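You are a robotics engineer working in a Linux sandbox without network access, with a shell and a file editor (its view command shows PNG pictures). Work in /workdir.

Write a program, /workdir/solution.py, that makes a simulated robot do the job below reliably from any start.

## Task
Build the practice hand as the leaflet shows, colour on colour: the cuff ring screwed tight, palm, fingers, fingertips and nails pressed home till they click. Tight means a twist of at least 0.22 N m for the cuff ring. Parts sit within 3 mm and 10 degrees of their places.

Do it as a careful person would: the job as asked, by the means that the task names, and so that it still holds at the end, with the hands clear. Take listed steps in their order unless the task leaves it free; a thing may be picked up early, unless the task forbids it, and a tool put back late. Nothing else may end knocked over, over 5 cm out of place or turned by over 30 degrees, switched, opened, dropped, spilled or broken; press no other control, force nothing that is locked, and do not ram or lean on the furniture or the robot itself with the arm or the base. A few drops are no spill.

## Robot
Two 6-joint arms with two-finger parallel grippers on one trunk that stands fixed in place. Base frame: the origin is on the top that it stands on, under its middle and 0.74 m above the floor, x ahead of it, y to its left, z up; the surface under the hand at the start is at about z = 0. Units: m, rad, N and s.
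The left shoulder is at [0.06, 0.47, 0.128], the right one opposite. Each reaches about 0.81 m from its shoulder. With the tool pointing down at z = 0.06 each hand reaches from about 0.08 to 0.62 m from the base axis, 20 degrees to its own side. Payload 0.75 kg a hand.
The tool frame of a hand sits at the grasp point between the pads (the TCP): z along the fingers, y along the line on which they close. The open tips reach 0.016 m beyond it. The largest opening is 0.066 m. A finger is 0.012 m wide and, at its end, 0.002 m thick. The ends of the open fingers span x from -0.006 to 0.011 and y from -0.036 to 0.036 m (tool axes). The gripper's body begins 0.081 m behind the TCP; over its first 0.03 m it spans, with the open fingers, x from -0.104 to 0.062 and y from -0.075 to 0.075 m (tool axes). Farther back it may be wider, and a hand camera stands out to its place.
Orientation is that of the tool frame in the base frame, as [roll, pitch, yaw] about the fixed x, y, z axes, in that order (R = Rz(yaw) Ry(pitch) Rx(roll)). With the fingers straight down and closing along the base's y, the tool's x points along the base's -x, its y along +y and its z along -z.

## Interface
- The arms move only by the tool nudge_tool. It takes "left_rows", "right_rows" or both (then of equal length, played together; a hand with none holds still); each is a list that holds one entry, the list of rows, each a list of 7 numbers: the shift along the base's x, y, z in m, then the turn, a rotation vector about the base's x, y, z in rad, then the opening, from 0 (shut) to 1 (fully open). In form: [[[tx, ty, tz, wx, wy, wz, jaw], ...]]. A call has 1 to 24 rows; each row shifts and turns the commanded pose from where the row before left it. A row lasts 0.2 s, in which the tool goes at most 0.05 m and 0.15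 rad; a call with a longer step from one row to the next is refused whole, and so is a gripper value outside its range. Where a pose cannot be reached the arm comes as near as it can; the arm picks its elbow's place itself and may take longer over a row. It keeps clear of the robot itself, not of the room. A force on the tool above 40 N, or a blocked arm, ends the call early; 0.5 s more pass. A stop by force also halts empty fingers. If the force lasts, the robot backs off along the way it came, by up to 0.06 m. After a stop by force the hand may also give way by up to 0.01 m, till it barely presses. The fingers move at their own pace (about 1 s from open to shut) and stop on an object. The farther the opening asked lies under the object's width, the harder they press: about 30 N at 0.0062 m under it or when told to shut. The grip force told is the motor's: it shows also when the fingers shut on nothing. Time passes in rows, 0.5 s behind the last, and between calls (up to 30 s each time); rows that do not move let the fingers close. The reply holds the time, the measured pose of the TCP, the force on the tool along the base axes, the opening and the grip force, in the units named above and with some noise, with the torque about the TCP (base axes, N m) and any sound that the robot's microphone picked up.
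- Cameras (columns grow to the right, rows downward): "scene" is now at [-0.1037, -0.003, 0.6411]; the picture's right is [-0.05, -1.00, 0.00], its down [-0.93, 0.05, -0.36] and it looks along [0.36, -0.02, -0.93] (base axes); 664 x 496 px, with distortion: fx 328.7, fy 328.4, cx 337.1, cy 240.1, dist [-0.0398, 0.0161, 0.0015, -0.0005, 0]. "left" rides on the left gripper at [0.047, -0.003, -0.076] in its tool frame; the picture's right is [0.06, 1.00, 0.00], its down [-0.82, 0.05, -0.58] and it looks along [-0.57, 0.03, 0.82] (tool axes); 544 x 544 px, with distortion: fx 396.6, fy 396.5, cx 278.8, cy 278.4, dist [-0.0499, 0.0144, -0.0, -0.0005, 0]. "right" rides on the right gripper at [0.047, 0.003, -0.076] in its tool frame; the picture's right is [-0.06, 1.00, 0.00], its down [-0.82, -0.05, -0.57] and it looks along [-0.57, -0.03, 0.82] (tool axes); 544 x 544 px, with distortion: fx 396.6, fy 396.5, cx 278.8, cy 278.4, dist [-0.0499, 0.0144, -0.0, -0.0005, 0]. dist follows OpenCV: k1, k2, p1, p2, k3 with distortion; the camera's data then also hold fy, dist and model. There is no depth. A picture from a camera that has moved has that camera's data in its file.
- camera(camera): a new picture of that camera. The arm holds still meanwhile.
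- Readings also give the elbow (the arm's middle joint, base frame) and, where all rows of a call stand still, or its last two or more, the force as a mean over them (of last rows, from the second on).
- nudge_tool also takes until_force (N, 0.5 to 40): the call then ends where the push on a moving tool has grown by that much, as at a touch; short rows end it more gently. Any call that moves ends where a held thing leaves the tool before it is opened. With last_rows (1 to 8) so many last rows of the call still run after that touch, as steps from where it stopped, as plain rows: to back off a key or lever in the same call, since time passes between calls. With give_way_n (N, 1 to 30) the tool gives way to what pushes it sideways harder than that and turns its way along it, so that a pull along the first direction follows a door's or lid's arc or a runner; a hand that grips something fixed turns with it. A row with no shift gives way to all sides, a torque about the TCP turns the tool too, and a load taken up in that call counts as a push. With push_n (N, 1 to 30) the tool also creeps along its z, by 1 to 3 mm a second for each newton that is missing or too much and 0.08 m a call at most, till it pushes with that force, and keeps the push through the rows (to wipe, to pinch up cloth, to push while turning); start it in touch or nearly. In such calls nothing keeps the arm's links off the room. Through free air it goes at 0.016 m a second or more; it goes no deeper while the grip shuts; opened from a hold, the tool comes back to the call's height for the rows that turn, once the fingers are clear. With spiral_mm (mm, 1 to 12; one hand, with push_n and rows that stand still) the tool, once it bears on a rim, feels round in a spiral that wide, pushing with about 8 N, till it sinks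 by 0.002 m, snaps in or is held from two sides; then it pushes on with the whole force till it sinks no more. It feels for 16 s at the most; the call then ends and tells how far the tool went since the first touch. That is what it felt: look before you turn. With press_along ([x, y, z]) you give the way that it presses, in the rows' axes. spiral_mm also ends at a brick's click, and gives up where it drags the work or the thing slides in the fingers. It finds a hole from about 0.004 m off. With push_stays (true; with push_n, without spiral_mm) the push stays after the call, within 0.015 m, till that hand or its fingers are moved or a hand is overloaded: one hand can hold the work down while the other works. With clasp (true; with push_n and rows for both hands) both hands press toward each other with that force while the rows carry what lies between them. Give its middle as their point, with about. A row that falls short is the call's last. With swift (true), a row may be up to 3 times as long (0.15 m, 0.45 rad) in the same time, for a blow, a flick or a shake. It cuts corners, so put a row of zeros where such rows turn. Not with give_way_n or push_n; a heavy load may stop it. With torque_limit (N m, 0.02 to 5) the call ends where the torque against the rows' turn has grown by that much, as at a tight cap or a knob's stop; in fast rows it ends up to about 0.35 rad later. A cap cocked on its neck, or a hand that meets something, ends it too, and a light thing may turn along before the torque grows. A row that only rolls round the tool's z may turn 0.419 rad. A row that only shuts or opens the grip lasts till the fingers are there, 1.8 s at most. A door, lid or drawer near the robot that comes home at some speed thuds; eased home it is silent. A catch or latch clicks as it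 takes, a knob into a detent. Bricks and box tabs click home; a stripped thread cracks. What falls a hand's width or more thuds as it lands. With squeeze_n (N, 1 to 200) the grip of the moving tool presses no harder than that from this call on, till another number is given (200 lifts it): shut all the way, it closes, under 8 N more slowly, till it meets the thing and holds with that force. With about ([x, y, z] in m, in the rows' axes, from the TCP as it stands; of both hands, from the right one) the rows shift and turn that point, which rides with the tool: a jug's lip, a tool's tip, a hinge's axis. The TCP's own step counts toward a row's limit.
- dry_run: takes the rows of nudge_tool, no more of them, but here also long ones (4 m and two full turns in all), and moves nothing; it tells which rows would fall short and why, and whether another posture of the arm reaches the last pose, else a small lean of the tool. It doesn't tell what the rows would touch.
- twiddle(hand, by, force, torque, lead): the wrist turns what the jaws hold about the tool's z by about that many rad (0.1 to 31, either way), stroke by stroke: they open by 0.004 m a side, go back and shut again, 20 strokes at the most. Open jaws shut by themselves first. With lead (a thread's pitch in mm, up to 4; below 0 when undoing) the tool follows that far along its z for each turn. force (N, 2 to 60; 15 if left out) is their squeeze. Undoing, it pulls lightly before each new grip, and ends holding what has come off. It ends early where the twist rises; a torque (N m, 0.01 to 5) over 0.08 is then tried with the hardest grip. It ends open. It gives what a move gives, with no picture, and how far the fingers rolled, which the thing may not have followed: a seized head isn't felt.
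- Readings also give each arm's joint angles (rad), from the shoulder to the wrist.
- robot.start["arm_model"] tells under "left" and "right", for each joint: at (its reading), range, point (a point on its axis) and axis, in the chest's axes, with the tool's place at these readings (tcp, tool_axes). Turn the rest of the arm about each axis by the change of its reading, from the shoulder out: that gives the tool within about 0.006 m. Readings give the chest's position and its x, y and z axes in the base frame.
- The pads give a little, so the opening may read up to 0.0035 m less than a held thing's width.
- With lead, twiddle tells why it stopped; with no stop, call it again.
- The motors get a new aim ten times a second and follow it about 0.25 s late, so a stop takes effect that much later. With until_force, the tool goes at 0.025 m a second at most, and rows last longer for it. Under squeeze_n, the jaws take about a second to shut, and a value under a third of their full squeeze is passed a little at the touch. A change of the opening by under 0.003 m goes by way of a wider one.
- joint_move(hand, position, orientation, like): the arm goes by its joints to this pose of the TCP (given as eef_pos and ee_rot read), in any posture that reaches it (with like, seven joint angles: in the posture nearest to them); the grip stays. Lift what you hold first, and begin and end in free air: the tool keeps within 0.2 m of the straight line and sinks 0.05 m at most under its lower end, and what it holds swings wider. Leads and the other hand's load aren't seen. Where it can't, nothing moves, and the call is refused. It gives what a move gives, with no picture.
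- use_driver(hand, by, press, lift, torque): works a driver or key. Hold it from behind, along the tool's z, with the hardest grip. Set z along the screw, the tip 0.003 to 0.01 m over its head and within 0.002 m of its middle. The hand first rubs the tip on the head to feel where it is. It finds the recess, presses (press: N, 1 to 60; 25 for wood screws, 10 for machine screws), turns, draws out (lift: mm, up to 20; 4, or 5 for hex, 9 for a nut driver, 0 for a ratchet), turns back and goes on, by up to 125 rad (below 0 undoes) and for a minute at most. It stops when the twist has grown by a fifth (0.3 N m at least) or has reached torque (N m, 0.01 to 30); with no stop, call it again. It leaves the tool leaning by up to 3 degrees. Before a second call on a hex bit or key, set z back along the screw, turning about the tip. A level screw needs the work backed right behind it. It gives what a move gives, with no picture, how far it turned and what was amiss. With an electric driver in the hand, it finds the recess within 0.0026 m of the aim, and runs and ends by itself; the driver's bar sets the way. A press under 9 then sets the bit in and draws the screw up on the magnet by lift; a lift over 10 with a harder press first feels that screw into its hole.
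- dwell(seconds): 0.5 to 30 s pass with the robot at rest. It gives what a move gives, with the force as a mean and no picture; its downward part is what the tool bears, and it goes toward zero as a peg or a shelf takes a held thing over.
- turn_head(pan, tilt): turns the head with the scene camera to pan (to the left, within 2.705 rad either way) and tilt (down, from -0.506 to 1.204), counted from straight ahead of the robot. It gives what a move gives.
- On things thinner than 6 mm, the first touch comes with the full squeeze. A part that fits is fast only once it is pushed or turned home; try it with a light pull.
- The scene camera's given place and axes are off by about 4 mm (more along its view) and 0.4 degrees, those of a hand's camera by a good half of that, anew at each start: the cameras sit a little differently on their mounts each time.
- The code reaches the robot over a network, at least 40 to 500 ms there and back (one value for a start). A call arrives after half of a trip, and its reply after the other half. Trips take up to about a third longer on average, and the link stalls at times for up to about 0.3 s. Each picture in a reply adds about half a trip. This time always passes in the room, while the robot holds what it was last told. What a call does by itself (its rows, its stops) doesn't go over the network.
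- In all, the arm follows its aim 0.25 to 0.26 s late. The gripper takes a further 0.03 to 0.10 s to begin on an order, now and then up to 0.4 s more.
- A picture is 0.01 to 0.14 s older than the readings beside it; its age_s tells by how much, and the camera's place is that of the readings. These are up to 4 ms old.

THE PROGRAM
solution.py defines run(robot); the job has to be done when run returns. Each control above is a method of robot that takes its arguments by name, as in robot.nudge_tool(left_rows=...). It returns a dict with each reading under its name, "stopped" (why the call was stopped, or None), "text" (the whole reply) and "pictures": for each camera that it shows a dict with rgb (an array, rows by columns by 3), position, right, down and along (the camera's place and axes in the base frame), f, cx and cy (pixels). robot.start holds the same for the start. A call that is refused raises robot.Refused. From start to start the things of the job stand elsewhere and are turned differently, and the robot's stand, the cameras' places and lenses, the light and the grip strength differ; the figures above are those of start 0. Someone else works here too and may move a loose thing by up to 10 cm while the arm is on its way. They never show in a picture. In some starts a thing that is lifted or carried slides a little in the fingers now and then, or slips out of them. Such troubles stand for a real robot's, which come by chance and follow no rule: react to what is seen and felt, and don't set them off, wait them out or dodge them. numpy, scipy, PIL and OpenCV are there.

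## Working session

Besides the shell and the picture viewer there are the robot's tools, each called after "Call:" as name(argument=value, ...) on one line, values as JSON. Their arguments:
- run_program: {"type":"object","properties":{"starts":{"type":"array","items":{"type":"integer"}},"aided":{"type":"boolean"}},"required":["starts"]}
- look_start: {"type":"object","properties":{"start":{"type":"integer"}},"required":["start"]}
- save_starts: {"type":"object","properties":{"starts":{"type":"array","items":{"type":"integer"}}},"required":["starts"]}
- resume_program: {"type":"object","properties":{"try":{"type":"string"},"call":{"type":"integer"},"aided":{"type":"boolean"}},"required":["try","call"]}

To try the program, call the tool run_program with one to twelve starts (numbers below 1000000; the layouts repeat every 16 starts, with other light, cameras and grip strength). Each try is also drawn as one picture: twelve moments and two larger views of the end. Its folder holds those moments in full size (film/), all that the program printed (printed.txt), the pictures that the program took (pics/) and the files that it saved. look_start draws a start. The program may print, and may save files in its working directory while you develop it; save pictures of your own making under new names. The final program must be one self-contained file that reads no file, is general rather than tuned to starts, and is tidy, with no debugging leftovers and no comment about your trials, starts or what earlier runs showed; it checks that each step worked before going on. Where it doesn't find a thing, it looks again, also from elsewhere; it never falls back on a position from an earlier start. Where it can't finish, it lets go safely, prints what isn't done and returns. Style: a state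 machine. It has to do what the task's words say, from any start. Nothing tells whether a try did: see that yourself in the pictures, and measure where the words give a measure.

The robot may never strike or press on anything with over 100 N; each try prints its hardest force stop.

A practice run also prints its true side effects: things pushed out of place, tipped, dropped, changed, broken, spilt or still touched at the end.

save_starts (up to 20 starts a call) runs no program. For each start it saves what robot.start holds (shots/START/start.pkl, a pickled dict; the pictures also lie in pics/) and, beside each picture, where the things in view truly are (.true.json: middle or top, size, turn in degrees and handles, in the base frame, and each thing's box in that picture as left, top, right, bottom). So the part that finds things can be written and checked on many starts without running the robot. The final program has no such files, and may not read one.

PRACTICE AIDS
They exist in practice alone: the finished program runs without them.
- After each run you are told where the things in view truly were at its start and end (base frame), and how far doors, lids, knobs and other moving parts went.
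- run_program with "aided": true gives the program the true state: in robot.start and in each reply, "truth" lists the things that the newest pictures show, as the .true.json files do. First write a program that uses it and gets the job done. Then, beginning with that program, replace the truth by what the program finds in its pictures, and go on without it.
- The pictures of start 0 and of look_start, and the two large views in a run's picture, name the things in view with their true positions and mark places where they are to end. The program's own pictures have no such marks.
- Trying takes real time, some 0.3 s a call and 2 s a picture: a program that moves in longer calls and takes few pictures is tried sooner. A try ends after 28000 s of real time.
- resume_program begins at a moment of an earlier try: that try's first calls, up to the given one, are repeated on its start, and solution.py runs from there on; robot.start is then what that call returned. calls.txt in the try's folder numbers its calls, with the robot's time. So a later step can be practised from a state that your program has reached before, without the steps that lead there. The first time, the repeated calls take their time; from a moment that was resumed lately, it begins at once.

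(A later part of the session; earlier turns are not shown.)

```bash
cd /workdir && cat src/c_see.py src/d_arm.py
```

```text
# ---------------------------------------------------------------- pictures

# For each stuff: hue (degrees in the log-colour plane), its tolerance, least and most
# colourfulness, least and most brightness against the table.
LOOKS = np.array([
    (0, 999, -9, 9, -9, 9),          # any
    (-42, 20, 0.16, 1.15, 0.1, 9),   # skin
    (0, 999, -9, 0.2, 0.33, 9),      # white
    (0, 999, -9, 0.28, -9, 0.6),     # dark
    (0, 999, -9, 0.22, -9, 9),       # metal
    (0, 999, -9, 9, -9, 0.55),       # hole
    (3, 24, 0.4, 9, -9, 9),          # red
    (-78, 16, 0.55, 9, 0.1, 9),      # yellow
    (-152, 35, 0.25, 9, -9, 9),      # green
    (135, 35, 0.42, 9, -9, 9),       # blue
    (53, 26, 0.3, 9, -9, 9),         # purple
    (-76, 18, 0.45, 9, -9, 9),       # gold
    (0, 999, -9, 0.28, -9, 0.4),     # jaw
], np.float32)


GAMMA = 2.0


def ramp(x, width):
    return np.clip(0.5 + x / width, 0, 1)


def camera_pose(picture):
    axes = np.column_stack([picture[k] for k in ("right", "down", "along")])
    return pose(picture["position"], Rotation.from_matrix(axes).as_matrix())


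class View:
    """One picture, white-balanced. Its camera has the pose eye on a carrier."""

    def __init__(self, picture, carrier, eye):
        self.carrier, self.eye = carrier, eye
        self.f = np.array([picture["f"], picture.get("fy", picture["f"])])
        self.centre = np.array([picture["cx"], picture["cy"]])
        self.dist = np.array(picture.get("dist", np.zeros(5)), float)
        rgb = np.asarray(picture["rgb"], np.float32)[..., :3]
        self.size = np.array(rgb.shape[1::-1])
        sample = rgb[::4, ::4].reshape(-1, 3) + 1
        pale = sample[(sample.max(1) < 1.22 * sample.min(1)) & (sample.max(1) < 252)]
        bright = pale[pale.sum(1) >= 0.8 * np.percentile(pale.sum(1), 92)] if len(pale) > 200 else sample
        self.white = np.median(bright, axis=0)
        self.rgb = cv2.GaussianBlur(rgb * (200 / self.white).astype(np.float32), (0, 0), 0.6)
        self.masks = {}

    @property
    def T(self):
        return self.carrier.T @ self.eye

    def pixels(self, points):
        """Where points in the camera's frame show."""
        x, y = (points[:, :2] / np.maximum(points[:, 2:], 0.01)).T
        k1, k2, p1, p2 = self.dist[:4]
        r = np.minimum(x * x + y * y, 2.0)
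        k = 1 + k1 * r + k2 * r * r
        return self.centre + self.f * np.c_[x * k + 2 * p1 * x * y + p2 * (r + 2 * x * x),
                                            y * k + 2 * p2 * x * y + p1 * (r + 2 * y * y)]

    def project(self, points):
        return self.pixels(carry(inv(self.T), np.atleast_2d(points)))

    def rays(self, pixels):
        K = np.array([[self.f[0], 0, self.centre[0]], [0, self.f[1], self.centre[1]], [0, 0, 1]])
        xy = cv2.undistortPoints(np.array(pixels, float).reshape(-1, 1, 2), K, self.dist)[:, 0]
        rays = np.c_[xy, np.ones(len(xy))] @ self.T[:3, :3].T
        return rays / norm(rays)[:, None]

    def on_plane(self, pixels, z):
        rays = self.rays(pixels)
        return self.T[:3, 3] + rays * ((z - self.T[2, 3]) / np.minimum(rays[:, 2:], -0.02))

    def mask(self, stuff):
        if stuff not in self.masks:
            if "traits" not in self.masks:
                self.masks["traits"] = traits(self.rgb)
            self.masks[stuff] = likeness(self.masks["traits"], LOOKS[stuff])
        return self.masks[stuff]


def traits(rgb):
    logs = np.log(np.maximum(rgb, 0) + 8)
    a, b = logs[..., 0] - logs[..., 1], logs[..., 2] - logs[..., 1]
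    return np.degrees(np.arctan2(b, a)), np.hypot(a, b), rgb.mean(-1) / 200


def likeness(seen, look):
    hue, strength, light = seen
    off = np.abs((hue - look[0] + 180) % 360 - 180)
    return (ramp(look[1] - off, 10) * ramp(strength - look[2], 0.12) * ramp(look[3] - strength, 0.15)
            * ramp(light - look[4], 0.12) * ramp(look[5] - light, 0.2))


class Body:
    """A shape at a pose: in the base frame, or in the frame of what it is on (a body or a hand)."""

    def __init__(self, shape, T, on=None):
        self.shape, self.T, self.on = shape, T, on
        self.mute = False
        self.match = self.seen = 0.0

    @property
    def place(self):
        return self.T if self.on is None else self.on.place @ self.T

    def chain(self):
        return [self] + ([] if self.on is None else self.on.chain())

    def shift(self, step):
        self.T = nudged(self.T, step)


class Drawing:
    """The bodies as the view should show them, painted far to near."""

    def __init__(self, view, bodies):
        clouds, rows, count = [], [], 0
        for b, body in enumerate(bodies):
            s, T = body.shape, inv(view.T) @ body.place
            eye = inv(T)[:3, 3]
            cloud = carry(T, s.points)
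            facing = ((eye - s.points[s.start]) * s.normal).sum(1) >= 0
            shown = facing & (np.minimum.reduceat(cloud[:, 2], s.start) > 0.012)
            far = np.abs(s.height - eye[2]) - (s.stuff == JAW)
            rows.append(np.c_[far, s.start + count, s.end + count, s.stuff, s.surface_of + 1000 * b,
                              s.trust * (not body.mute), np.full(len(far), b)][shown])
            clouds.append(cloud)
            count += len(cloud)
        self.cloud = np.concatenate(clouds)
        self.first = np.cumsum([0] + [len(c) for c in clouds])
        self.uv = np.clip(view.pixels(self.cloud), -1500, 2000).astype(np.float32)
        rows = np.concatenate(rows)
        rows = np.r_[[[9, 0, 0, ANY, -1, 0, -1]], rows[np.argsort(-rows[:, 0], kind="stable")]]
        self.stuff, self.surface, self.body = rows[:, [3, 4, 6]].T.astype(int)
        self.trust = rows[:, 5]
        self.ranks = np.zeros(view.size[::-1], np.uint16)
        self.hulls = []
        fixed = np.round(self.uv * 16).astype(np.int32)
        for rank, (start, end) in enumerate(rows[1:, 1:3].astype(int).tolist(), 1):
            hull = cv2.convexHull(self.uv[start:end], returnPoints=False)[:, 0] + start
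            cv2.fillConvexPoly(self.ranks, fixed[hull], rank, 8, 4)
            if self.trust[rank] > 0 and len(hull) > 2:
                self.hulls.append((rank, hull))

    def rank_at(self, uv):
        u, v = np.round(uv).astype(int).T
        return self.ranks[np.clip(v, 0, self.ranks.shape[0] - 1), np.clip(u, 0, self.ranks.shape[1] - 1)]

    def edges(self, pitch=3.0):
        """Points along the visible edges, with their outward normals and the stuff on both sides."""
        if not self.hulls:
            return None
        a = np.concatenate([h for _, h in self.hulls])
        sizes = np.array([len(h) for _, h in self.hulls])
        following = np.arange(1, len(a) + 1)
        following[np.cumsum(sizes) - 1] -= sizes
        b, rank = a[following], np.repeat([r for r, _ in self.hulls], sizes)
        along = (self.uv[b] - self.uv[a]).astype(float)
        length = norm(along) + 1e-9
        reach = np.cumsum(length)
        at = np.arange(pitch / 2, reach[-1], pitch)
        k = np.searchsorted(reach, at)
        t = (1 - (reach[k] - at) / length[k])[:, None]
        a, b, rank = a[k], b[k], rank[k]
        uv = self.uv[a] + t * along[k]
        normal = along[k][:, ::-1] * (1, -1) / length[k][:, None]
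        inner, outer = self.rank_at(uv - 1.2 * normal), self.rank_at(uv + 1.6 * normal)
        keep = ((self.surface[inner] == self.surface[rank]) & (outer < rank)
                & (self.surface[outer] != self.surface[rank])
                & (self.stuff[self.rank_at(uv + 5 * normal)] != JAW)
                & (uv > 6).all(1) & (uv < np.array(self.ranks.shape[::-1]) - 7).all(1))
        a, b, t, rank, outer = a[keep], b[keep], t[keep], rank[keep], outer[keep]
        return dict(uv=uv[keep], normal=normal[keep], point=self.cloud[a] * (1 - t) + self.cloud[b] * t,
                    inside=self.stuff[rank], outside=self.stuff[outer], trust=self.trust[rank],
                    body=self.body[rank], corners=(a, b, t))


def find_edges(view, edges, reach):
    """How far along its normal each edge point truly shows (pixels), and how sure that is."""
    steps = np.arange(-reach - 3, reach + 3.1, 0.5, dtype=np.float32)
    line = edges["uv"][:, None] + steps[None, :, None] * edges["normal"][:, None]
    side = edges["normal"][:, None, ::-1] * (1, -1)
    colours = sum(cv2.remap(view.rgb, (line + k * side).astype(np.float32), None, cv2.INTER_LINEAR,
                            borderMode=cv2.BORDER_REPLICATE) for k in (-1, 0, 1)) / 3
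    n = len(steps)
    light = (np.maximum(colours, 0) / 200) ** GAMMA
    slope = norm(light[:, 7:n - 3] - light[:, 3:n - 7])
    contrast = norm(colours[:, 7:n - 3] - colours[:, 3:n - 7])[:, 1:-1]
    seen = traits(colours)
    inner = likeness(seen, LOOKS[edges["inside"]].T[..., None])
    outer = likeness(seen, LOOKS[edges["outside"]].T[..., None])
    unknown = ((edges["outside"] == ANY) & np.isin(edges["inside"], (SKIN, DARK, GOLD)))[:, None]
    outer = np.where(unknown, 1 - 0.7 * inner, outer)
    mid, before, after = slope[:, 1:-1], slope[:, :-2], slope[:, 2:]
    fits = (0.08 + 0.92 * np.maximum(inner[:, 2:n - 10], inner[:, :n - 12])) \
        * (0.08 + 0.92 * np.maximum(outer[:, 10:n - 2], outer[:, 12:]))
    score = (mid >= before) * (mid > after) * contrast ** 2 / (contrast ** 2 + 18 ** 2) * fits
    best = np.argmax(score * np.exp(-0.7 * (steps[6:-6] / reach) ** 2), axis=1)
    row = np.arange(len(best))
    mid, before, after = mid[row, best], before[row, best], after[row, best]
    offset = steps[6:-6][best] + 0.25 * np.clip((after - before) / (2 * mid - before - after + 1e-6), -1, 1)
    return offset, score[row, best]


def pixel_gradient(view, edges):
    """Pixels along each edge's normal for a metre that its point moves in the camera's frame."""
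    X = edges["point"]
    xy = X[:, :2] / X[:, 2:]
    n = edges["normal"] * view.f / X[:, 2:] * (1 + 2 * view.dist[0] * (xy ** 2).sum(1, keepdims=True))
    return np.c_[n, -(n * xy).sum(1)]


def fit(view, bodies, loose, prior, reaches, starts=None):
    """Moves the loose things till the bodies' edges lie on the picture's. The first of them carries
    the camera; prior is their joint covariance. Gives the whole step and the new covariance."""
    starts = starts or [thing.T for thing in loose]
    size = 6 * len(loose)
    chains = [body.chain() for body in bodies]
    moves = np.array([[thing in chain for chain in chains] for thing in loose], float)
    moves[0] -= 1
    H = H0 = np.linalg.inv(prior)
    for body in bodies:
        body.match = body.seen = 0.0
    for reach in reaches:
        edges = Drawing(view, bodies).edges()
        if edges is None or len(edges["uv"]) < 8:
            break
        offset, score = find_edges(view, edges, reach)
        g = pixel_gradient(view, edges) @ view.T[:3, :3].T
        X = carry(view.T, edges["point"])
        J = np.zeros((len(g), size))
        for k, thing in enumerate(loose):
            share = moves[k, edges["body"]]
            rows, place = share != 0, thing.place
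            axes = place[:3, :3] @ thing.T[:3, :3].T
            J[rows, 6 * k:6 * k + 6] = share[rows, None] * np.c_[
                g[rows] @ axes, np.cross(X[rows] - place[:3, 3], g[rows]) @ axes]
        pull = H0 @ np.concatenate([gap(T0, thing.T) for T0, thing in zip(starts, loose)])
        step = np.zeros(size)
        for width in np.array([0.8, 0.5, 0.3, 0.3]) * reach:
            w = score * edges["trust"] / (1 + ((offset - J @ step) / width) ** 2) ** 2
            H = H0 + J.T @ (J * w[:, None])
            step = np.linalg.solve(H, pull + J.T @ (w * offset))
        for k, thing in enumerate(loose):
            thing.T = nudged(thing.T, step[6 * k:6 * k + 6])
        good = np.minimum(score / 0.4, 1) * np.exp(-0.5 * ((offset - J @ step) / 0.8) ** 2)
        plain = edges["trust"] * np.where(edges["inside"] == edges["outside"], 0.25, 1)
        for k, body in enumerate(bodies):
            rows = edges["body"] == k
            body.seen = plain[rows].sum()
            body.match = (good * plain)[rows].sum() / (body.seen + 1e-6)
    return np.concatenate([gap(thing.T, T0) for T0, thing in zip(starts, loose)]), np.linalg.inv(H)


def slide(view, bodies, moving, reach):
    """The shift in the picture, up to reach pixels, that best lays the moving bodies' colours on it."""
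    drawing = Drawing(view, bodies)
    stuff = drawing.stuff[drawing.ranks]
    shown = np.array([not b.mute and b in moving for b in bodies] + [False])[drawing.body][drawing.ranks]
    if shown.sum() < 20:
        return np.zeros(2), 0.0
    x, y, w, h = cv2.boundingRect(cv2.dilate(shown.astype(np.uint8), np.ones((13, 13), np.uint8)))
    stuff, shown = stuff[y:y + h, x:x + w], shown[y:y + h, x:x + w]
    total, full = 0.0, 1e-6
    for kind in np.unique(stuff[shown]):
        if kind in (ANY, METAL, WHITE, HOLE):
            continue
        inside = ((stuff == kind) & shown).astype(np.uint8)
        around = cv2.dilate(inside, np.ones((11, 11), np.uint8)) * (stuff != kind) * (stuff != JAW)
        core = cv2.erode(inside, np.ones((15, 15), np.uint8))
        weight = 3.0 if RED <= kind <= PURPLE else 1.0 if kind != DARK else 0.5
        pattern = weight * (inside - 0.8 * core - 0.6 * around).astype(np.float32)
        seen = cv2.copyMakeBorder(view.mask(kind), reach, reach, reach, reach, cv2.BORDER_REPLICATE)
        total = total + cv2.matchTemplate(seen[y:y + h + 2 * reach, x:x + w + 2 * reach], pattern, cv2.TM_CCORR)
        full += pattern[pattern > 0].sum()
    if np.isscalar(total):
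        return np.zeros(2), 0.0
    steps = np.arange(-reach, reach + 1) / reach
    score = total / full - 0.12 * (steps[:, None] ** 2 + steps ** 2)
    v, u = np.unravel_index(np.argmax(score), score.shape)
    return np.array([u - reach, v - reach], float), total[v, u] / full
# ---------------------------------------------------------------- the arms

UPPER_ARM = np.array([0.05955, 0.0, 0.3])
FOREARM, HAND = 0.3, 0.2
LOWEST = np.array([-3.05, -1.81, 0.04, -3.05, 0.15, -3.05])
HIGHEST = np.array([3.05, 1.22, 3.1, 3.05, 2.199, 3.05])
STIFFNESS = np.array([43.0, 265.0, 227.0, 10.0, 37.0, 10.4])       # N m per rad
SLACK = np.array([0.28, 0.65, 0.45, 0.12, 0.1, 0.2]) * DEG         # what a joint's friction holds back
OPENING = 0.066
DOWN = np.diag([-1.0, 1.0, -1.0])


def links(shoulder, q):
    """The tool's pose, and a point on each joint's axis and that axis."""
    waist = rot_z(q[0])
    upper = waist @ rot_y(q[1])
    fore = upper @ rot_y(q[2]) @ rot_z(q[3])
    tool = fore @ rot_y(q[4]) @ rot_z(q[5])
    elbow = shoulder + upper @ UPPER_ARM
    wrist = elbow + FOREARM * fore[:, 2]
    return (pose(wrist + HAND * tool[:, 2], tool), np.array([shoulder, shoulder, elbow, wrist, wrist, wrist]),
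            np.array([UP, waist[:, 1], waist[:, 1], fore[:, 2], fore[:, 1], tool[:, 2]]))


def jacobian(shoulder, q, point):
    _, points, axes = links(shoulder, q)
    return np.r_[np.cross(axes, point - points).T, axes.T]


def joints_for(shoulder, T):
    """The joint angles for one pose or many; NaN where the arm is too short."""
    R = T[..., :3, :3]
    w = T[..., :3, 3] - HAND * R[..., 2] - shoulder
    waist, out = np.arctan2(w[..., 1], w[..., 0]), np.hypot(w[..., 0], w[..., 1])
    upper, crook = norm(UPPER_ARM), np.arctan2(UPPER_ARM[0], UPPER_ARM[2])
    c = ((w * w).sum(-1) - upper ** 2 - FOREARM ** 2) / (2 * upper * FOREARM)
    bend = np.arccos(np.where(np.abs(c) < 1, c, np.nan))
    lift = np.arctan2(out, w[..., 2]) - np.arctan2(FOREARM * np.sin(bend), upper + FOREARM * np.cos(bend))
    cw, sw, cp, sp = np.cos(waist), np.sin(waist), np.cos(lift + bend), np.sin(lift + bend)
    x, y, z = (np.einsum("...i,...ij->...j", np.stack(axis, -1), R)
               for axis in ((cw * cp, sw * cp, -sp), (-sw, cw, 0 * cw), (cw * sp, sw * sp, cp)))
    return np.stack([waist, lift - crook, bend + crook, np.arctan2(y[..., 2], x[..., 2]),
                     np.arccos(np.clip(z[..., 2], -1, 1)), np.arctan2(z[..., 1], -z[..., 0])], -1)


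def leeway(q):
    """How far the joints are from their limits, a stretched elbow counting as one."""
    return np.nan_to_num(np.minimum(np.minimum(q - LOWEST, HIGHEST - q).min(-1), q[..., 2] - 0.5), nan=-9)


class Belief:
    """The joint covariance of all that is estimated. Each owner holds its own mean and can shift it."""

    def __init__(self):
        self.slots, self.P = {}, np.zeros((0, 0))

    def reset(self, owner, spread):
        if owner not in self.slots:
            self.slots[owner] = slice(len(self.P), len(self.P) + len(spread))
            self.P = np.pad(self.P, (0, len(spread)))
        self.fade(owner, np.zeros(len(spread)), spread)

    def fade(self, owner, keep, spread):
        slot = self.slots[owner]
        self.P[slot] *= keep[:, None]
        self.P[:, slot] *= keep
        self.P[slot, slot] += covariance(spread)

    def loosen(self, owner, spread):
        self.fade(owner, np.ones(len(spread)), spread)

    def spread(self, owner):
        return np.sqrt(np.diag(self.P)[self.slots[owner]])

    def map(self, owners):
        """How the owners' poses follow from the state."""
        G = np.zeros((6 * len(owners), len(self.P)))
        for k, owner in enumerate(owners):
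            G[6 * k:6 * k + 6, self.slots[owner]] = owner.sway()
        return G

    def learn(self, G, prior, step, posterior):
        gain = np.linalg.solve(prior, G @ self.P).T
        self.P -= gain @ (prior - posterior) @ gain.T
        self.P = (self.P + self.P.T) / 2
        change = gain @ step
        for owner, slot in self.slots.items():
            owner.shift(change[slot])


def covariance(spread):
    spread = np.asarray(spread, float)
    return np.diag(spread ** 2) if spread.ndim == 1 else spread


class Arm:
    """One arm. T is the true pose of its jaws: the readings, with the errors learnt so far."""

    PLAY = 0.12 * DEG

    def __init__(self, robot, side, belief):
        self.robot, self.side, self.belief = robot, side, belief
        start = robot.start
        self.shoulder = np.array(start["chest position"]) + start["arm_model"][side]["point"][1]
        self.offsets, self.play, self.flange = np.zeros(6), np.zeros(6), pose([0.0016, 0.0009, 0.001])
        belief.reset(self, np.r_[np.array([1.5, 1, 1, 3.5, 2, 3]) * DEG, [self.PLAY] * 6,
                                 [1.2 * MM] * 3, [0.25 * DEG] * 3])
        self.slack, self.jaw, self.held, self.q = np.zeros(6), 1.0, None, None
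        self.jaws = Body(None, np.eye(4), self)
        self.take(start)
        self.eye = inv(self.told) @ camera_pose(start["pictures"][side])

    @property
    def place(self):
        return self.T

    def chain(self):
        return [self]

    def shift(self, step):
        self.offsets, self.play = self.offsets + step[:6], self.play + step[6:12]
        self.flange = nudged(self.flange, step[12:])
        self.T = self.pose_at(self.q)

    def sway(self):
        J = jacobian(self.shoulder, self.q + self.offsets, self.T[:3, 3])
        return np.c_[J, J, np.kron(np.eye(2), self.T[:3, :3])]

    def pose_at(self, q):
        return links(self.shoulder, q + self.offsets + self.play)[0] @ self.flange

    def joints_at(self, T):
        """The joint readings at which the jaws truly have this pose."""
        return joints_for(self.shoulder, T @ inv(self.flange)) - self.offsets - self.play

    def take(self, reply):
        self.reply = reply
        self.force = np.array(reply[self.side + "_wrist_force"])
        self.width = reply[self.side + "_grip_width"]
        self.jaws.shape = jaws_shape(self.width)
        turn = Rotation.from_euler("xyz", reply[self.side + "_ee_rot"]).as_matrix()
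        self.is_at(pose(reply[self.side + "_eef_pos"], turn))

    def is_at(self, told):
        self.told = told
        q = joints_for(self.shoulder, told)
        if np.isnan(q).any():
            q = self.q
        if self.q is not None:
            keep = np.exp(-np.abs(q - self.q).max() / 0.15 - 0.01)
            self.play = self.play * keep
            self.belief.fade(self, np.r_[np.ones(6), [keep] * 6, np.ones(6)],
                             np.r_[[0.02 * DEG * (1 - keep)] * 6, [self.PLAY * np.sqrt(1 - keep ** 2)] * 6, np.zeros(6)])
        self.q = q
        self.T = self.pose_at(q)

    def call(self, tool, **arguments):
        self.take(getattr(self.robot, tool)(**arguments))
        return self.reply

    def send(self, rows, **options):
        for k in range(0, len(rows), 24):
            self.call("nudge_tool", **{self.side + "_rows": [np.array(rows[k:k + 24]).tolist()]}, **options)
            if self.reply["stopped"]:
                self.slack[:] = 0
                return False
        return True

    def follow(self, path, jaw=None, pace=1.0, rest=0, **options):
        """Takes the command from the present reading through these joint readings."""
        self.jaw = self.jaw if jaw is None else jaw
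        start, slack, rows = self.q, self.slack, []
        for a, b in zip([start] + list(path), path):
            count = 1
            while True:
                poses = [links(self.shoulder, q)[0] for q in np.linspace(a, b, count + 1)]
                steps = np.array([gap(B, A) for A, B in zip(poses, poses[1:])])
                over = max(norm(steps[:, :3]).max() / 0.047, norm(steps[:, 3:]).max() / 0.143) / pace
                if over <= 1:
                    break
                count = int(np.ceil(count * over))
            rows += [np.r_[step, self.jaw] for step in steps]
            slack = np.clip(slack + b - a, -SLACK, SLACK)
        before = self.slack
        done = self.send(rows + [np.r_[np.zeros(6), self.jaw]] * rest, **options)
        if done:
            small = np.abs(np.array(path) - start).max() < 0.08
            self.slack = np.clip(before + path[-1] - self.q, -SLACK, SLACK) if small else slack
        return done

    def ahead_of(self, q, last=None):
        """The command that brings the joints to q against their friction."""
        way = q - (self.q if last is None else last)
        return q + SLACK * np.clip(way / (0.08 * DEG), -1, 1) - self.slack

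    def line(self, T, pitch=0.02):
        """Joint readings along the straight way to T."""
        step = gap(T, self.T)
        count = int(np.ceil(max(norm(step[:3]) / pitch, norm(step[3:]) / (5 * pitch), 1)))
        return [self.joints_at(nudged(self.T, step * k / count)) for k in range(1, count + 1)]

    def go(self, T, pitch=0.02, **options):
        path = self.line(T, pitch)
        if leeway(np.array(path)).min() < -0.1:
            return False
        path = [self.ahead_of(q, last) for last, q in zip([self.q] + path, path)]
        return self.follow(path, **options)

    def grip(self, jaw, **options):
        self.jaw = jaw
        return self.send([np.r_[np.zeros(6), jaw]] * 2, **options)

    def picture(self):
        return View(self.robot.camera(camera=self.side)["pictures"][self.side], self, self.eye)
```

```bash
cd /workdir && cat src/e_world.py dev.py xp.py solution.py dim.json
```

```text
# ---------------------------------------------------------------- what is where

STANDING = np.array([0.01, 0.01, 0.0002, 0.15 * DEG, 0.15 * DEG, 10 * DEG])
SEATED = np.array([0.0002, 0.0002, 0.0002, 0.3 * DEG, 0.3 * DEG, 1.0 * DEG])
SHAPE_ERROR = np.array([0.00012] * 3 + [0.25 * DEG] * 3)
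CAMERA_ERROR = np.array([0.0001] * 3 + [0.05 * DEG] * 3)
GOOD_MATCH = 0.5


def shape_of(name):
    colour, _, kind = name.rpartition(" ")
    if kind == "board":
        return board_shape(colour == "nail")
    if colour:
        return dict(finger=finger_shape, tip=tip_shape, nail=nail_shape)[kind](colour)
    return dict(base=base_shape, wrist=wrist_shape, ring=ring_shape, palm=palm_shape)[kind]()


def seat_of(name):
    """The part that this one goes on, and its pose there."""
    colour, _, kind = name.rpartition(" ")
    if kind == "wrist":
        return "base", pose([0, 0, DIM["base"][3] * MM])
    if kind == "ring":
        return "base", pose([0, 0, 0.019])
    if kind == "palm":
        return "wrist", pose([0, 0, DIM["wrist"][8] * MM])
    if kind == "finger":
        x, z, _ = DIM[colour + " stub"]
        return "palm", pose(np.array([x, 0, z]) * MM)
    if kind == "tip":
        x, z = DIM[colour + " finger"][2:]
        return colour + " finger", pose(np.array([x, 0, z]) * MM)
    _, _, z, _, _, y = DIM[colour + " tip"]
    return colour + " tip", pose(np.array([0, -y, z]) * MM)


class Thing(Body):
    def __init__(self, name, T=None, on=None):
        super().__init__(shape_of(name), T, on)
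        self.name = name
        self.colour, _, self.kind = name.rpartition(" ")

    @staticmethod
    def sway():
        return np.eye(6)

    @property
    def middle(self):
        return carry(self.place, self.shape.middle)


class World:
    def __init__(self, robot):
        self.robot, self.belief, self.things = robot, Belief(), {}
        self.arms = [Arm(robot, side, self.belief) for side in ("left", "right")]

    def __getitem__(self, name):
        return self.things[name]

    def put(self, name, T, spread, on=None):
        thing = self.things.setdefault(name, Thing(name))
        thing.T, thing.on = T, on
        self.belief.reset(thing, spread)
        return thing

    def move_to(self, thing, on, spread):
        """The thing now rides on another, or on nothing."""
        self.put(thing.name, thing.place if on is None else inv(on.place) @ thing.place, spread, on)

    def find_jaws(self, arm):
        """Measures where the camera sits between the jaws."""
        view = arm.picture()
        fit(view, [arm.jaws], [arm, arm.jaws], covariance([1e-6] * 6 + [0.002] * 3 + [0.004] * 3), (14, 10, 6, 4, 3, 2))
        if arm.jaws.match > 0.3:
            arm.eye = inv(arm.jaws.T) @ arm.eye
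        arm.jaws.T, arm.jaws.mute = np.eye(4), True

    def in_sight(self, view, farthest=0.45):
        seen = []
        for thing in self.things.values():
            x = carry(inv(view.T), thing.middle)
            radius = norm(thing.shape.high - thing.shape.low) / 2
            if np.abs(x[:2]).max() < radius + 0.72 * x[2] + 0.02 and norm(x) < farthest + radius:
                seen.append(thing)
        return seen

    def look(self, arm, subjects=(), view=None):
        """Takes a picture and learns from it. False, with nothing learnt, if a subject does not show."""
        view = view or arm.picture()
        things = self.in_sight(view)
        bodies = things + [arm.jaws]
        loose = [arm] + [t for t in self.things.values() if any(t in thing.chain() for thing in things)]
        G = self.belief.map(loose)
        prior = G @ self.belief.P @ G.T + covariance(np.r_[CAMERA_ERROR, np.tile(SHAPE_ERROR, len(loose) - 1)])
        starts = [thing.T for thing in loose]
        for thing in things:
            thing.mute = any(isinstance(t, Arm) and t is not arm for t in thing.chain())
        self.line_up(view, bodies, loose, prior, [s for s in subjects if s in things] or things)
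        step, posterior = fit(view, bodies, loose, prior, (8, 5, 3), starts)
        for thing in things:
            thing.mute = thing.match < 0.7 * GOOD_MATCH and thing not in subjects
        step, posterior = fit(view, bodies, loose, prior, (2.5, 2), starts)
        for thing, T in zip(loose, starts):
            thing.T = T
        self.view, self.bodies = view, bodies
        if any(s not in things or s.match < GOOD_MATCH or s.seen < 8 for s in subjects):
            return False
        self.belief.learn(G, prior, step, posterior)
        return True

    def line_up(self, view, bodies, loose, prior, subjects):
        """A first, coarse step: each subject that may be far off is slid onto its colours in the picture."""
        starts, step = [thing.T for thing in loose], np.zeros(len(prior))
        for subject in subjects:
            point = subject.middle
            uv = view.project(point)[0]
            by_point = np.array([(view.project(point + 1e-4 * e)[0] - uv) / 1e-4 for e in np.eye(3)]).T
            J = np.zeros((2, len(prior)))
            for k, thing in enumerate(loose):
                share = (thing in subject.chain()) - (k == 0)
                axes = thing.place[:3, :3] @ thing.T[:3, :3].T
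                J[:, 6 * k:6 * k + 6] = share * np.c_[by_point @ axes, np.cross(point - thing.place[:3, 3], by_point) @ axes]
            S = J @ prior @ J.T
            doubt = np.sqrt(np.linalg.eigvalsh(S)[-1])
            if doubt < 3.5 or subject.mute:
                continue
            shift, score = slide(view, bodies, [subject], int(min(3 * doubt + 4, 90)))
            if score > 0.35:
                gain = prior @ J.T @ np.linalg.inv(S + 2.0 ** 2 * np.eye(2))
                step, prior = step + gain @ shift, prior - gain @ J @ prior
                for k, thing in enumerate(loose):
                    thing.T = nudged(starts[k], step[6 * k:6 * k + 6])
"""loads the src pieces into one namespace, with development helpers"""
import glob,pickle,json,os,sys,time
def _load():
    g=globals()
    if not os.path.exists('/workdir/src/a_size.py'): g['DIM']=json.load(open('/workdir/dim.json'))
    for f in sorted(glob.glob('/workdir/src/[a-z]_*.py')): exec(compile(open(f).read(),f,'exec'),g)
_load()
np.set_printoptions(precision=2,suppress=True,linewidth=220)
from PIL import Image
U=np.array([1e3]*3+[57.3]*3)
def overlay(view,bodies,r=None,centre=None,size=400,label='',flip=True):
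    d=Drawing(view,bodies); e=d.edges(2.5)
    im=np.clip(view.rgb,0,255).astype(np.uint8)
    if centre is None: centre=view.size/2
    if r is None: r=view.size.max()/2
    s=size/(2*r); M=np.array([[s,0,size/2-s*centre[0]],[0,s,size/2-s*centre[1]]])
    if flip: M=np.array([[-s,0,size/2+s*centre[0]],[0,-s,size/2+s*centre[1]]])
    im=cv2.warpAffine(im,M,(size,size),flags=cv2.INTER_CUBIC)
    if e is not None and len(e['uv']):
        off,sc=find_edges(view,e,2)
        for uv,o,c in zip(e['uv']@M[:,:2].T+M[:,2],off,sc):
            cv2.circle(im,tuple(int(x) for x in np.round(uv*4)),3,(0,255,0) if c>.15 and abs(o)<1 else (255,0,255),-1,cv2.LINE_AA,2)
    cv2.putText(im,label,(2,12),0,0.42,(255,255,0),1,cv2.LINE_AA)
    return im
def grid(ims,out='/workdir/v/m.png',cols=5):
    ims=list(ims); cols=min(cols,len(ims)); ims+= [np.zeros_like(ims[0])]*(-len(ims)%cols)
    Image.fromarray(np.vstack([np.hstack(ims[i:i+cols]) for i in range(0,len(ims),cols)])).save(out)
def myname(n):
    for k in ('base','wrist','ring','palm'):
        if k in n: return k
    if 'board' in n or n=='leaflet': return n
    return n.split('-')[0].split()[0]+(' nail' if 'nail' in n else ' tip' if 'tip' in n else ' finger')
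def true_pose(t):
    s=shape_of(myname(t['name'])); R=rot_z(t['yaw']*DEG); m=s.middle.copy(); m[2]=0
    return pose(np.r_[t['centre'][:2],t['foot_top_z'][0]+(0.006 if 'nail tip' in t['name'] else 0)]-R@m,R)
def layout(start):
    T={}
    for f in glob.glob(f'/workdir/shots/{start%16}/pics/*.true.json'):
        d=json.load(open(f)); T.update({myname(x['name']):x for x in (d if isinstance(d,list) else d['things'])})
    return T
class Tap:
    """stands in for the robot: counts calls, keeps truth and prints unusual text"""
    def __init__(s,robot): s.r=robot; s.start=robot.start; s.Refused=robot.Refused; s.n=0; s.pics=0; s.truth={}; s.note(robot.start); s.clock=0
    def note(s,r): s.truth.update({myname(t['name']):t for t in r.get('truth',[])}); s.clock=r.get('clock',getattr(s,'clock',0))
    def __getattr__(s,k):
        def f(**kw):
            r=getattr(s.r,k)(**kw); s.n+=1; s.pics+=k=='camera'; s.note(r)
            extra=[l for l in r['text'].split('\n') if l and not l.startswith(('clock','left_','right_','chest','head pan','left joints allow','right joints allow','picture','The picture'))]
            if k not in('camera',) and extra: print('   [%d %s]'%(s.n,k),*dict.fromkeys(x.replace('; the commanded pose is now the measured one','; RESET') for x in extra))
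            return r
        return f
"""helpers for physical experiments"""
from dev import *
import dev
IMS=[]
def lean(az,tilt): return rot_z(az)@rot_y(-tilt)@DOWN
def grasp(point,az,tilt,depth=.008):
    R=lean(az,tilt); return pose(np.array(point)-R@[.0024,0,depth],R)
def fresh(robot,start):
    r=Tap(robot); w=World(r); T=layout(start); T.update(r.truth)
    for n,t in T.items():
        if n!='leaflet': w.put(n,true_pose(t),STANDING*[.15,.15,1,1,1,.2])
    for a in w.arms: w.find_jaws(a)
    return w
def save(w,tag):
    r=w.robot; w.robot=None; v=getattr(w,'view',None); w.view=None
    for a in w.arms: a.robot=None
    pickle.dump((w,r.n,r.truth),open(f'cp_{tag}.pkl','wb')); w.robot=r; w.view=v
    for a in w.arms: a.robot=r
    print('CHECKPOINT',tag,'call',r.n,'pics',r.pics)
def load(robot,run,tag):
    w,n,tr=pickle.load(open(glob.glob(f'/workdir/runs/{run}*/cp_{tag}.pkl')[0],'rb')); w.robot=r=Tap(robot); r.n=n; r.truth=tr
    for a in w.arms: a.robot=r
    return w
def look(w,a,subs,tag='',r=130):
    subs=[w[s] for s in subs]; before=a.T; rel=[inv(a.T)@s.place for s in subs]
    ok=w.look(a,subs)
    print(' look',w.robot.n,tag,ok,*['| %s m%.2f n%d d%s'%(s.name,s.match,s.seen,np.round(gap(a.T@inv(before)@before@inv(a.T)@s.place,a.T@x)*U,1)) for s,x in zip(subs,rel)])
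    c=w.view.project(subs[0].middle)[0] if subs else None
    IMS.append(overlay(w.view,w.bodies,r=r if subs else None,centre=c,size=380,label=f'{w.robot.n} {tag}')); Image.fromarray(IMS[-1]).save('o_%03d.png'%w.robot.n)
    return ok
def travel(a,T,z=.2,jaw=None):
    up=a.T if a.T[2,3]>z-.01 else shifted(a.T,[0,0,z-a.T[2,3]]); top=T if T[2,3]>z else shifted(T,[0,0,z-T[2,3]])
    if up is not a.T: a.go(up)
    q=a.joints_at(top)
    if leeway(q)<0: print('UNREACH',q); return False
    a.follow([q],jaw=jaw); return a.go(T)
def settle(a,T,point,tol=.0006,n=4):
    for k in range(n+1):
        e=carry(T,point)-carry(a.T,point)
        if norm(e[:2])<tol and abs(e[2])<3*tol or k==n: break
        a.go(T)
    print(' settle',k,e*1e3,gap(T,a.T)[3:]/DEG)
def pick(w,a,name,G,jaw,z=.2,lift=.04):
    t=w[name]; back=lambda d: shifted(t.place@G,[0,0,d])
    travel(a,back(.06),z,jaw); look(w,a,[name],'far')
    a.go(back(.028)); look(w,a,[name],'near')
    a.go(back(.012)); a.go(back(.004)); settle(a,back(0),[0,0,.008],.001,2)
    a.grip(0); print(' gripped',a.width,a.reply[a.side+'_gripper_force'],'in hand',gap(inv(a.T)@t.place,inv(G))*U)
    w.move_to(t,a,[.001,.001,.0015,2*DEG,3*DEG,3*DEG]); a.held=t
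    a.go(shifted(a.T,[0,0,lift])); look(w,a,[name],'held'); print('   in hand',gap(t.T,inv(G))*U,w.belief.spread(t)*U)
def seat(w,name):
    p,T=seat_of(name); return w[p].place@T
def off(w,name): return gap(inv(seat(w,name))@w[name].place,np.eye(4))*U
def hover(w,a,name,h):
    return shifted(seat(w,name),[0,0,h])@inv(w[name].T)
def rep(w,a,name,tag): print(' ',w.robot.n,tag,'off',off(w,name),'F',a.force,'T',a.reply[a.side+'_torque'],'w',a.width)
def push(a,point,F,**kw):
    """adds the command offset for this force at the point"""
    J=jacobian(a.shoulder,a.q,point); dq=J[:3].T@np.array(F,float)/STIFFNESS; s=a.slack.copy()
    r=a.follow([a.q+dq],**kw); return r
def sheet(name='sheet.png'): grid(IMS,name)
def quiet():
    sys.stdout=open('log.txt','w',buffering=1)
def spiral(w,a,name,F=10,mm=4,n=2,**kw):
    a.send([np.r_[np.zeros(6),a.jaw]]*n,push_n=F,spiral_mm=mm,press_along=[0,0,-1],**kw); a.slack[:]=0; rep(w,a,name,'spiral t=%.1f'%w.robot.clock)
def tr(w,*names):
    for n in names: t=w.robot.truth.get(n); print('   TRUE',n,t and (t['centre'],t['yaw'],t['tilt'],t['foot_top_z']))
def roll(a,by,step=.14,**kw):
    n=int(np.ceil(abs(by)/step)); return a.send([np.r_[0,0,0,0,0,-by/n,a.jaw]]*n,**kw)
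import sys; sys.path.insert(0,'/workdir')
from xp import *
def run(robot):
  quiet()
  try:
    w=load(robot,'013','ringon'); L,R=w.arms; t=w['ring']; G=inv(t.T)
    def st(tag): print(w.robot.n,tag,'q6 %.1f'%(R.q[5]/DEG),'Tz',R.reply['right_torque'],'F',R.force,'off',off(w,'ring')[:3])
    def again():
        R.grip(1); w.put('ring',pose([0,0,.022]),[.0005,.0005,.002,.01,.01,.01],w['base']); 
        def at(h,q6):
            T=pose(w['ring'].place[:3,3]+[0,0,G[2,3]+h],lean(heading(w['base'].place[:3,3]-R.shoulder)-q6,0)); return T
        R.go(shifted(R.T,[0,0,.02])); R.follow([R.joints_at(at(.02,-2.9))]); look(w,R,['ring','base'],'again',250); tr(w,'ring','base')
        R.go(at(.008,-2.9)); R.go(at(0,-2.9)); settle(R,at(0,-2.9),[0,0,.01],.001,2); R.grip(0); w.move_to(t,R,SEATED); st('gripped')
    roll(R,2.9-R.q[5],torque_limit=.2); st('first')
    again()
    for k in range(11):
        ok=roll(R,.52,torque_limit=.15); st('turn')
        if not ok: break
    R.picture(); tr(w,'ring','base')
    if ok:
        again()
        for k in range(11):
            ok=roll(R,.52,torque_limit=.15); st('turn')
            if not ok: break
        R.picture(); tr(w,'ring','base')
    save(w,'ringsnug')
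    for k in range(14):
        roll(R,.03); st('creep')
        if abs(R.reply['right_torque'][2])>.48: break
    R.picture(); tr(w,'ring','base')
    R.grip(1); w.put('ring',pose([0,0,.020]),[.0005,.0005,.002,.01,.01,.01],w['base']); R.go(shifted(R.T,[0,0,.06])); look(w,R,['ring','base'],'done',250); tr(w,'ring','base'); print(t.T[:3,3])
    save(w,'ring')
    # palm
    t=w['palm']; w.belief.loosen(t,[.002,.002,0,0,0,.02]); G=grasp([-3*MM,0,.078],0,0,.010)
    print(R.joints_at(t.place@G),R.joints_at(seat(w,'palm')@G))
    pick(w,R,'palm',G,.8,.2,.03)
    travel(R,hover(w,R,'palm',.05),.21); look(w,R,['base','palm'],'over',270); rep(w,R,'palm','over')
    R.go(hover(w,R,'palm',.025)); look(w,R,['base','palm'],'over',270); rep(w,R,'palm','over')
    for h in (.020,.016):
        R.go(hover(w,R,'palm',h)); rep(w,R,'palm','h%g'%h)
    save(w,'palmover')
    spiral(w,R,'palm',12)
    w.belief.loosen(t,[.001]*3+[.03]*3); look(w,R,['base','palm'],'sp',270); rep(w,R,'palm','looked'); tr(w,'palm')
    save(w,'palmin')
    for k in range(7):
        push(R,t.place[:3,3],[0,0,-4]); rep(w,R,'palm','push')
        if 'click' in R.reply['text'] or R.force[2]>34: break
    w.belief.loosen(t,[.001]*3+[.03]*3); look(w,R,['base','palm'],'pressed',270); rep(w,R,'palm','looked'); tr(w,'palm')
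  finally: sheet()
{"base": [59.8, 13, 24.6, 26], "base peg": [16.8, 10.5, 12, 12, 1.5], "wrist": [24.3, 4, 19.9, 18.5, 19.6, 16.4, 20, 15.8, 36], "wrist peg": [16.8, 10.5, 12, 13, 1.5], "ring": [28.8, 11, 28.4, 21.1, 15], "peg": [8.4, 5.25, 6, 9, 1.2], "band": [3, 4], "palm body": [[0.0, -19.8, 19.2, 16.1, 0], [15.0, -23.2, 23.3, 16.2, 0], [30.0, -32.4, 33.9, 15.1, 0], [50.0, -39.8, 42.0, 13.8, 0], [70.0, -41.3, 46.3, 12.9, 0], [82.0, -40.1, 46.1, 11.0, 0]], "palm thumb": [[20.0, -45.0, -20.0, 7.9, 0], [28.0, -65.3, -20.0, 13.4, 0], [36.0, -71.0, -35.0, 10.8, 0], [42.0, -72.0, -49.9, 10.4, 0]], "red stub": [-64.5, 50, 11.1], "yellow stub": [-33, 96, 9.8], "green stub": [-9, 100, 10.1], "blue stub": [15, 96, 9.5], "purple stub": [37.5, 88, 8.9], "finger profile": [[0.1, 1.03, -0.0, 0], [0.2, 1.03, -0.01, 0], [0.3, 1.02, 0.03, 0], [0.4, 1.0, 0.12, 0], [0.45, 0.98, 0.25, 0], [0.5, 0.96, 0.38, 0], [0.6, 1.01, 0.58, 0], [0.7, 1.03, 0.79, 0], [0.8, 1.02, 0.95, 0], [0.9, 1.01, 1.0, 0]], "red finger": [10.93, 10.31, -5, 28], "yellow finger": [9.41, 8.92, -4, 40], "green finger": [9.72, 9.23, -1, 45], "blue finger": [9.16, 8.69, 2, 42], "purple finger": [8.51, 8.13, 5, 31], "tip": [0.92, 0.32, 7.16, 1.85], "red tip": [10.3, 9.95, 21, 36, 3.1, 4.7], "yellow tip": [8.94, 8.57, 25, 40, 2.6, 4.3], "green tip": [9.17, 8.79, 28, 43, 2.8, 4.4], "blue tip": [8.63, 8.29, 26, 41, 2.6, 4.4], "purple tip": [8.07, 7.73, 21, 36, 2.4, 4.0], "nail": [2.02, 9.53, 0.96, 6.0, 2.0, 6.0, 0.94], "nail profile": [[0.0, 0.67, 0.6], [2.0, 0.86, 0.12], [4.5, 1.01, 0.02], [9.0, 1.04, -0.04], [13.0, 1.02, -0.03], [17.0, 0.98, -0.03], [22.0, 0.88, 0.01], [26.0, 0.72, -0.05], [28.5, 0.48, -0.1], [29.01, 0.2, 0.09]], "red nail": [16.5, 5.0], "yellow nail": [14.4, 3.9], "green nail": [14.9, 4.3], "blue nail":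 [13.8, 3.8], "purple nail": [13.2, 3.7], "board": [249.6, 109.2, 10], "nail board": [48, -35.9, 19.7, 13.8, 18, 18], "finger board": [48, 32], "jaw": [[15.6, -2.6, 7.3, 0, 1.8], [-10, -11.7, 12.5, 2.5, 12.8], [-50, -26.1, 21, 6.6, 29.6]], "board peg": [7.3, 4.5, 5.1, 6.2, -0.1], "palm peg": [15.5, 9.8, 11.0, 10.0, 0.5]}
```

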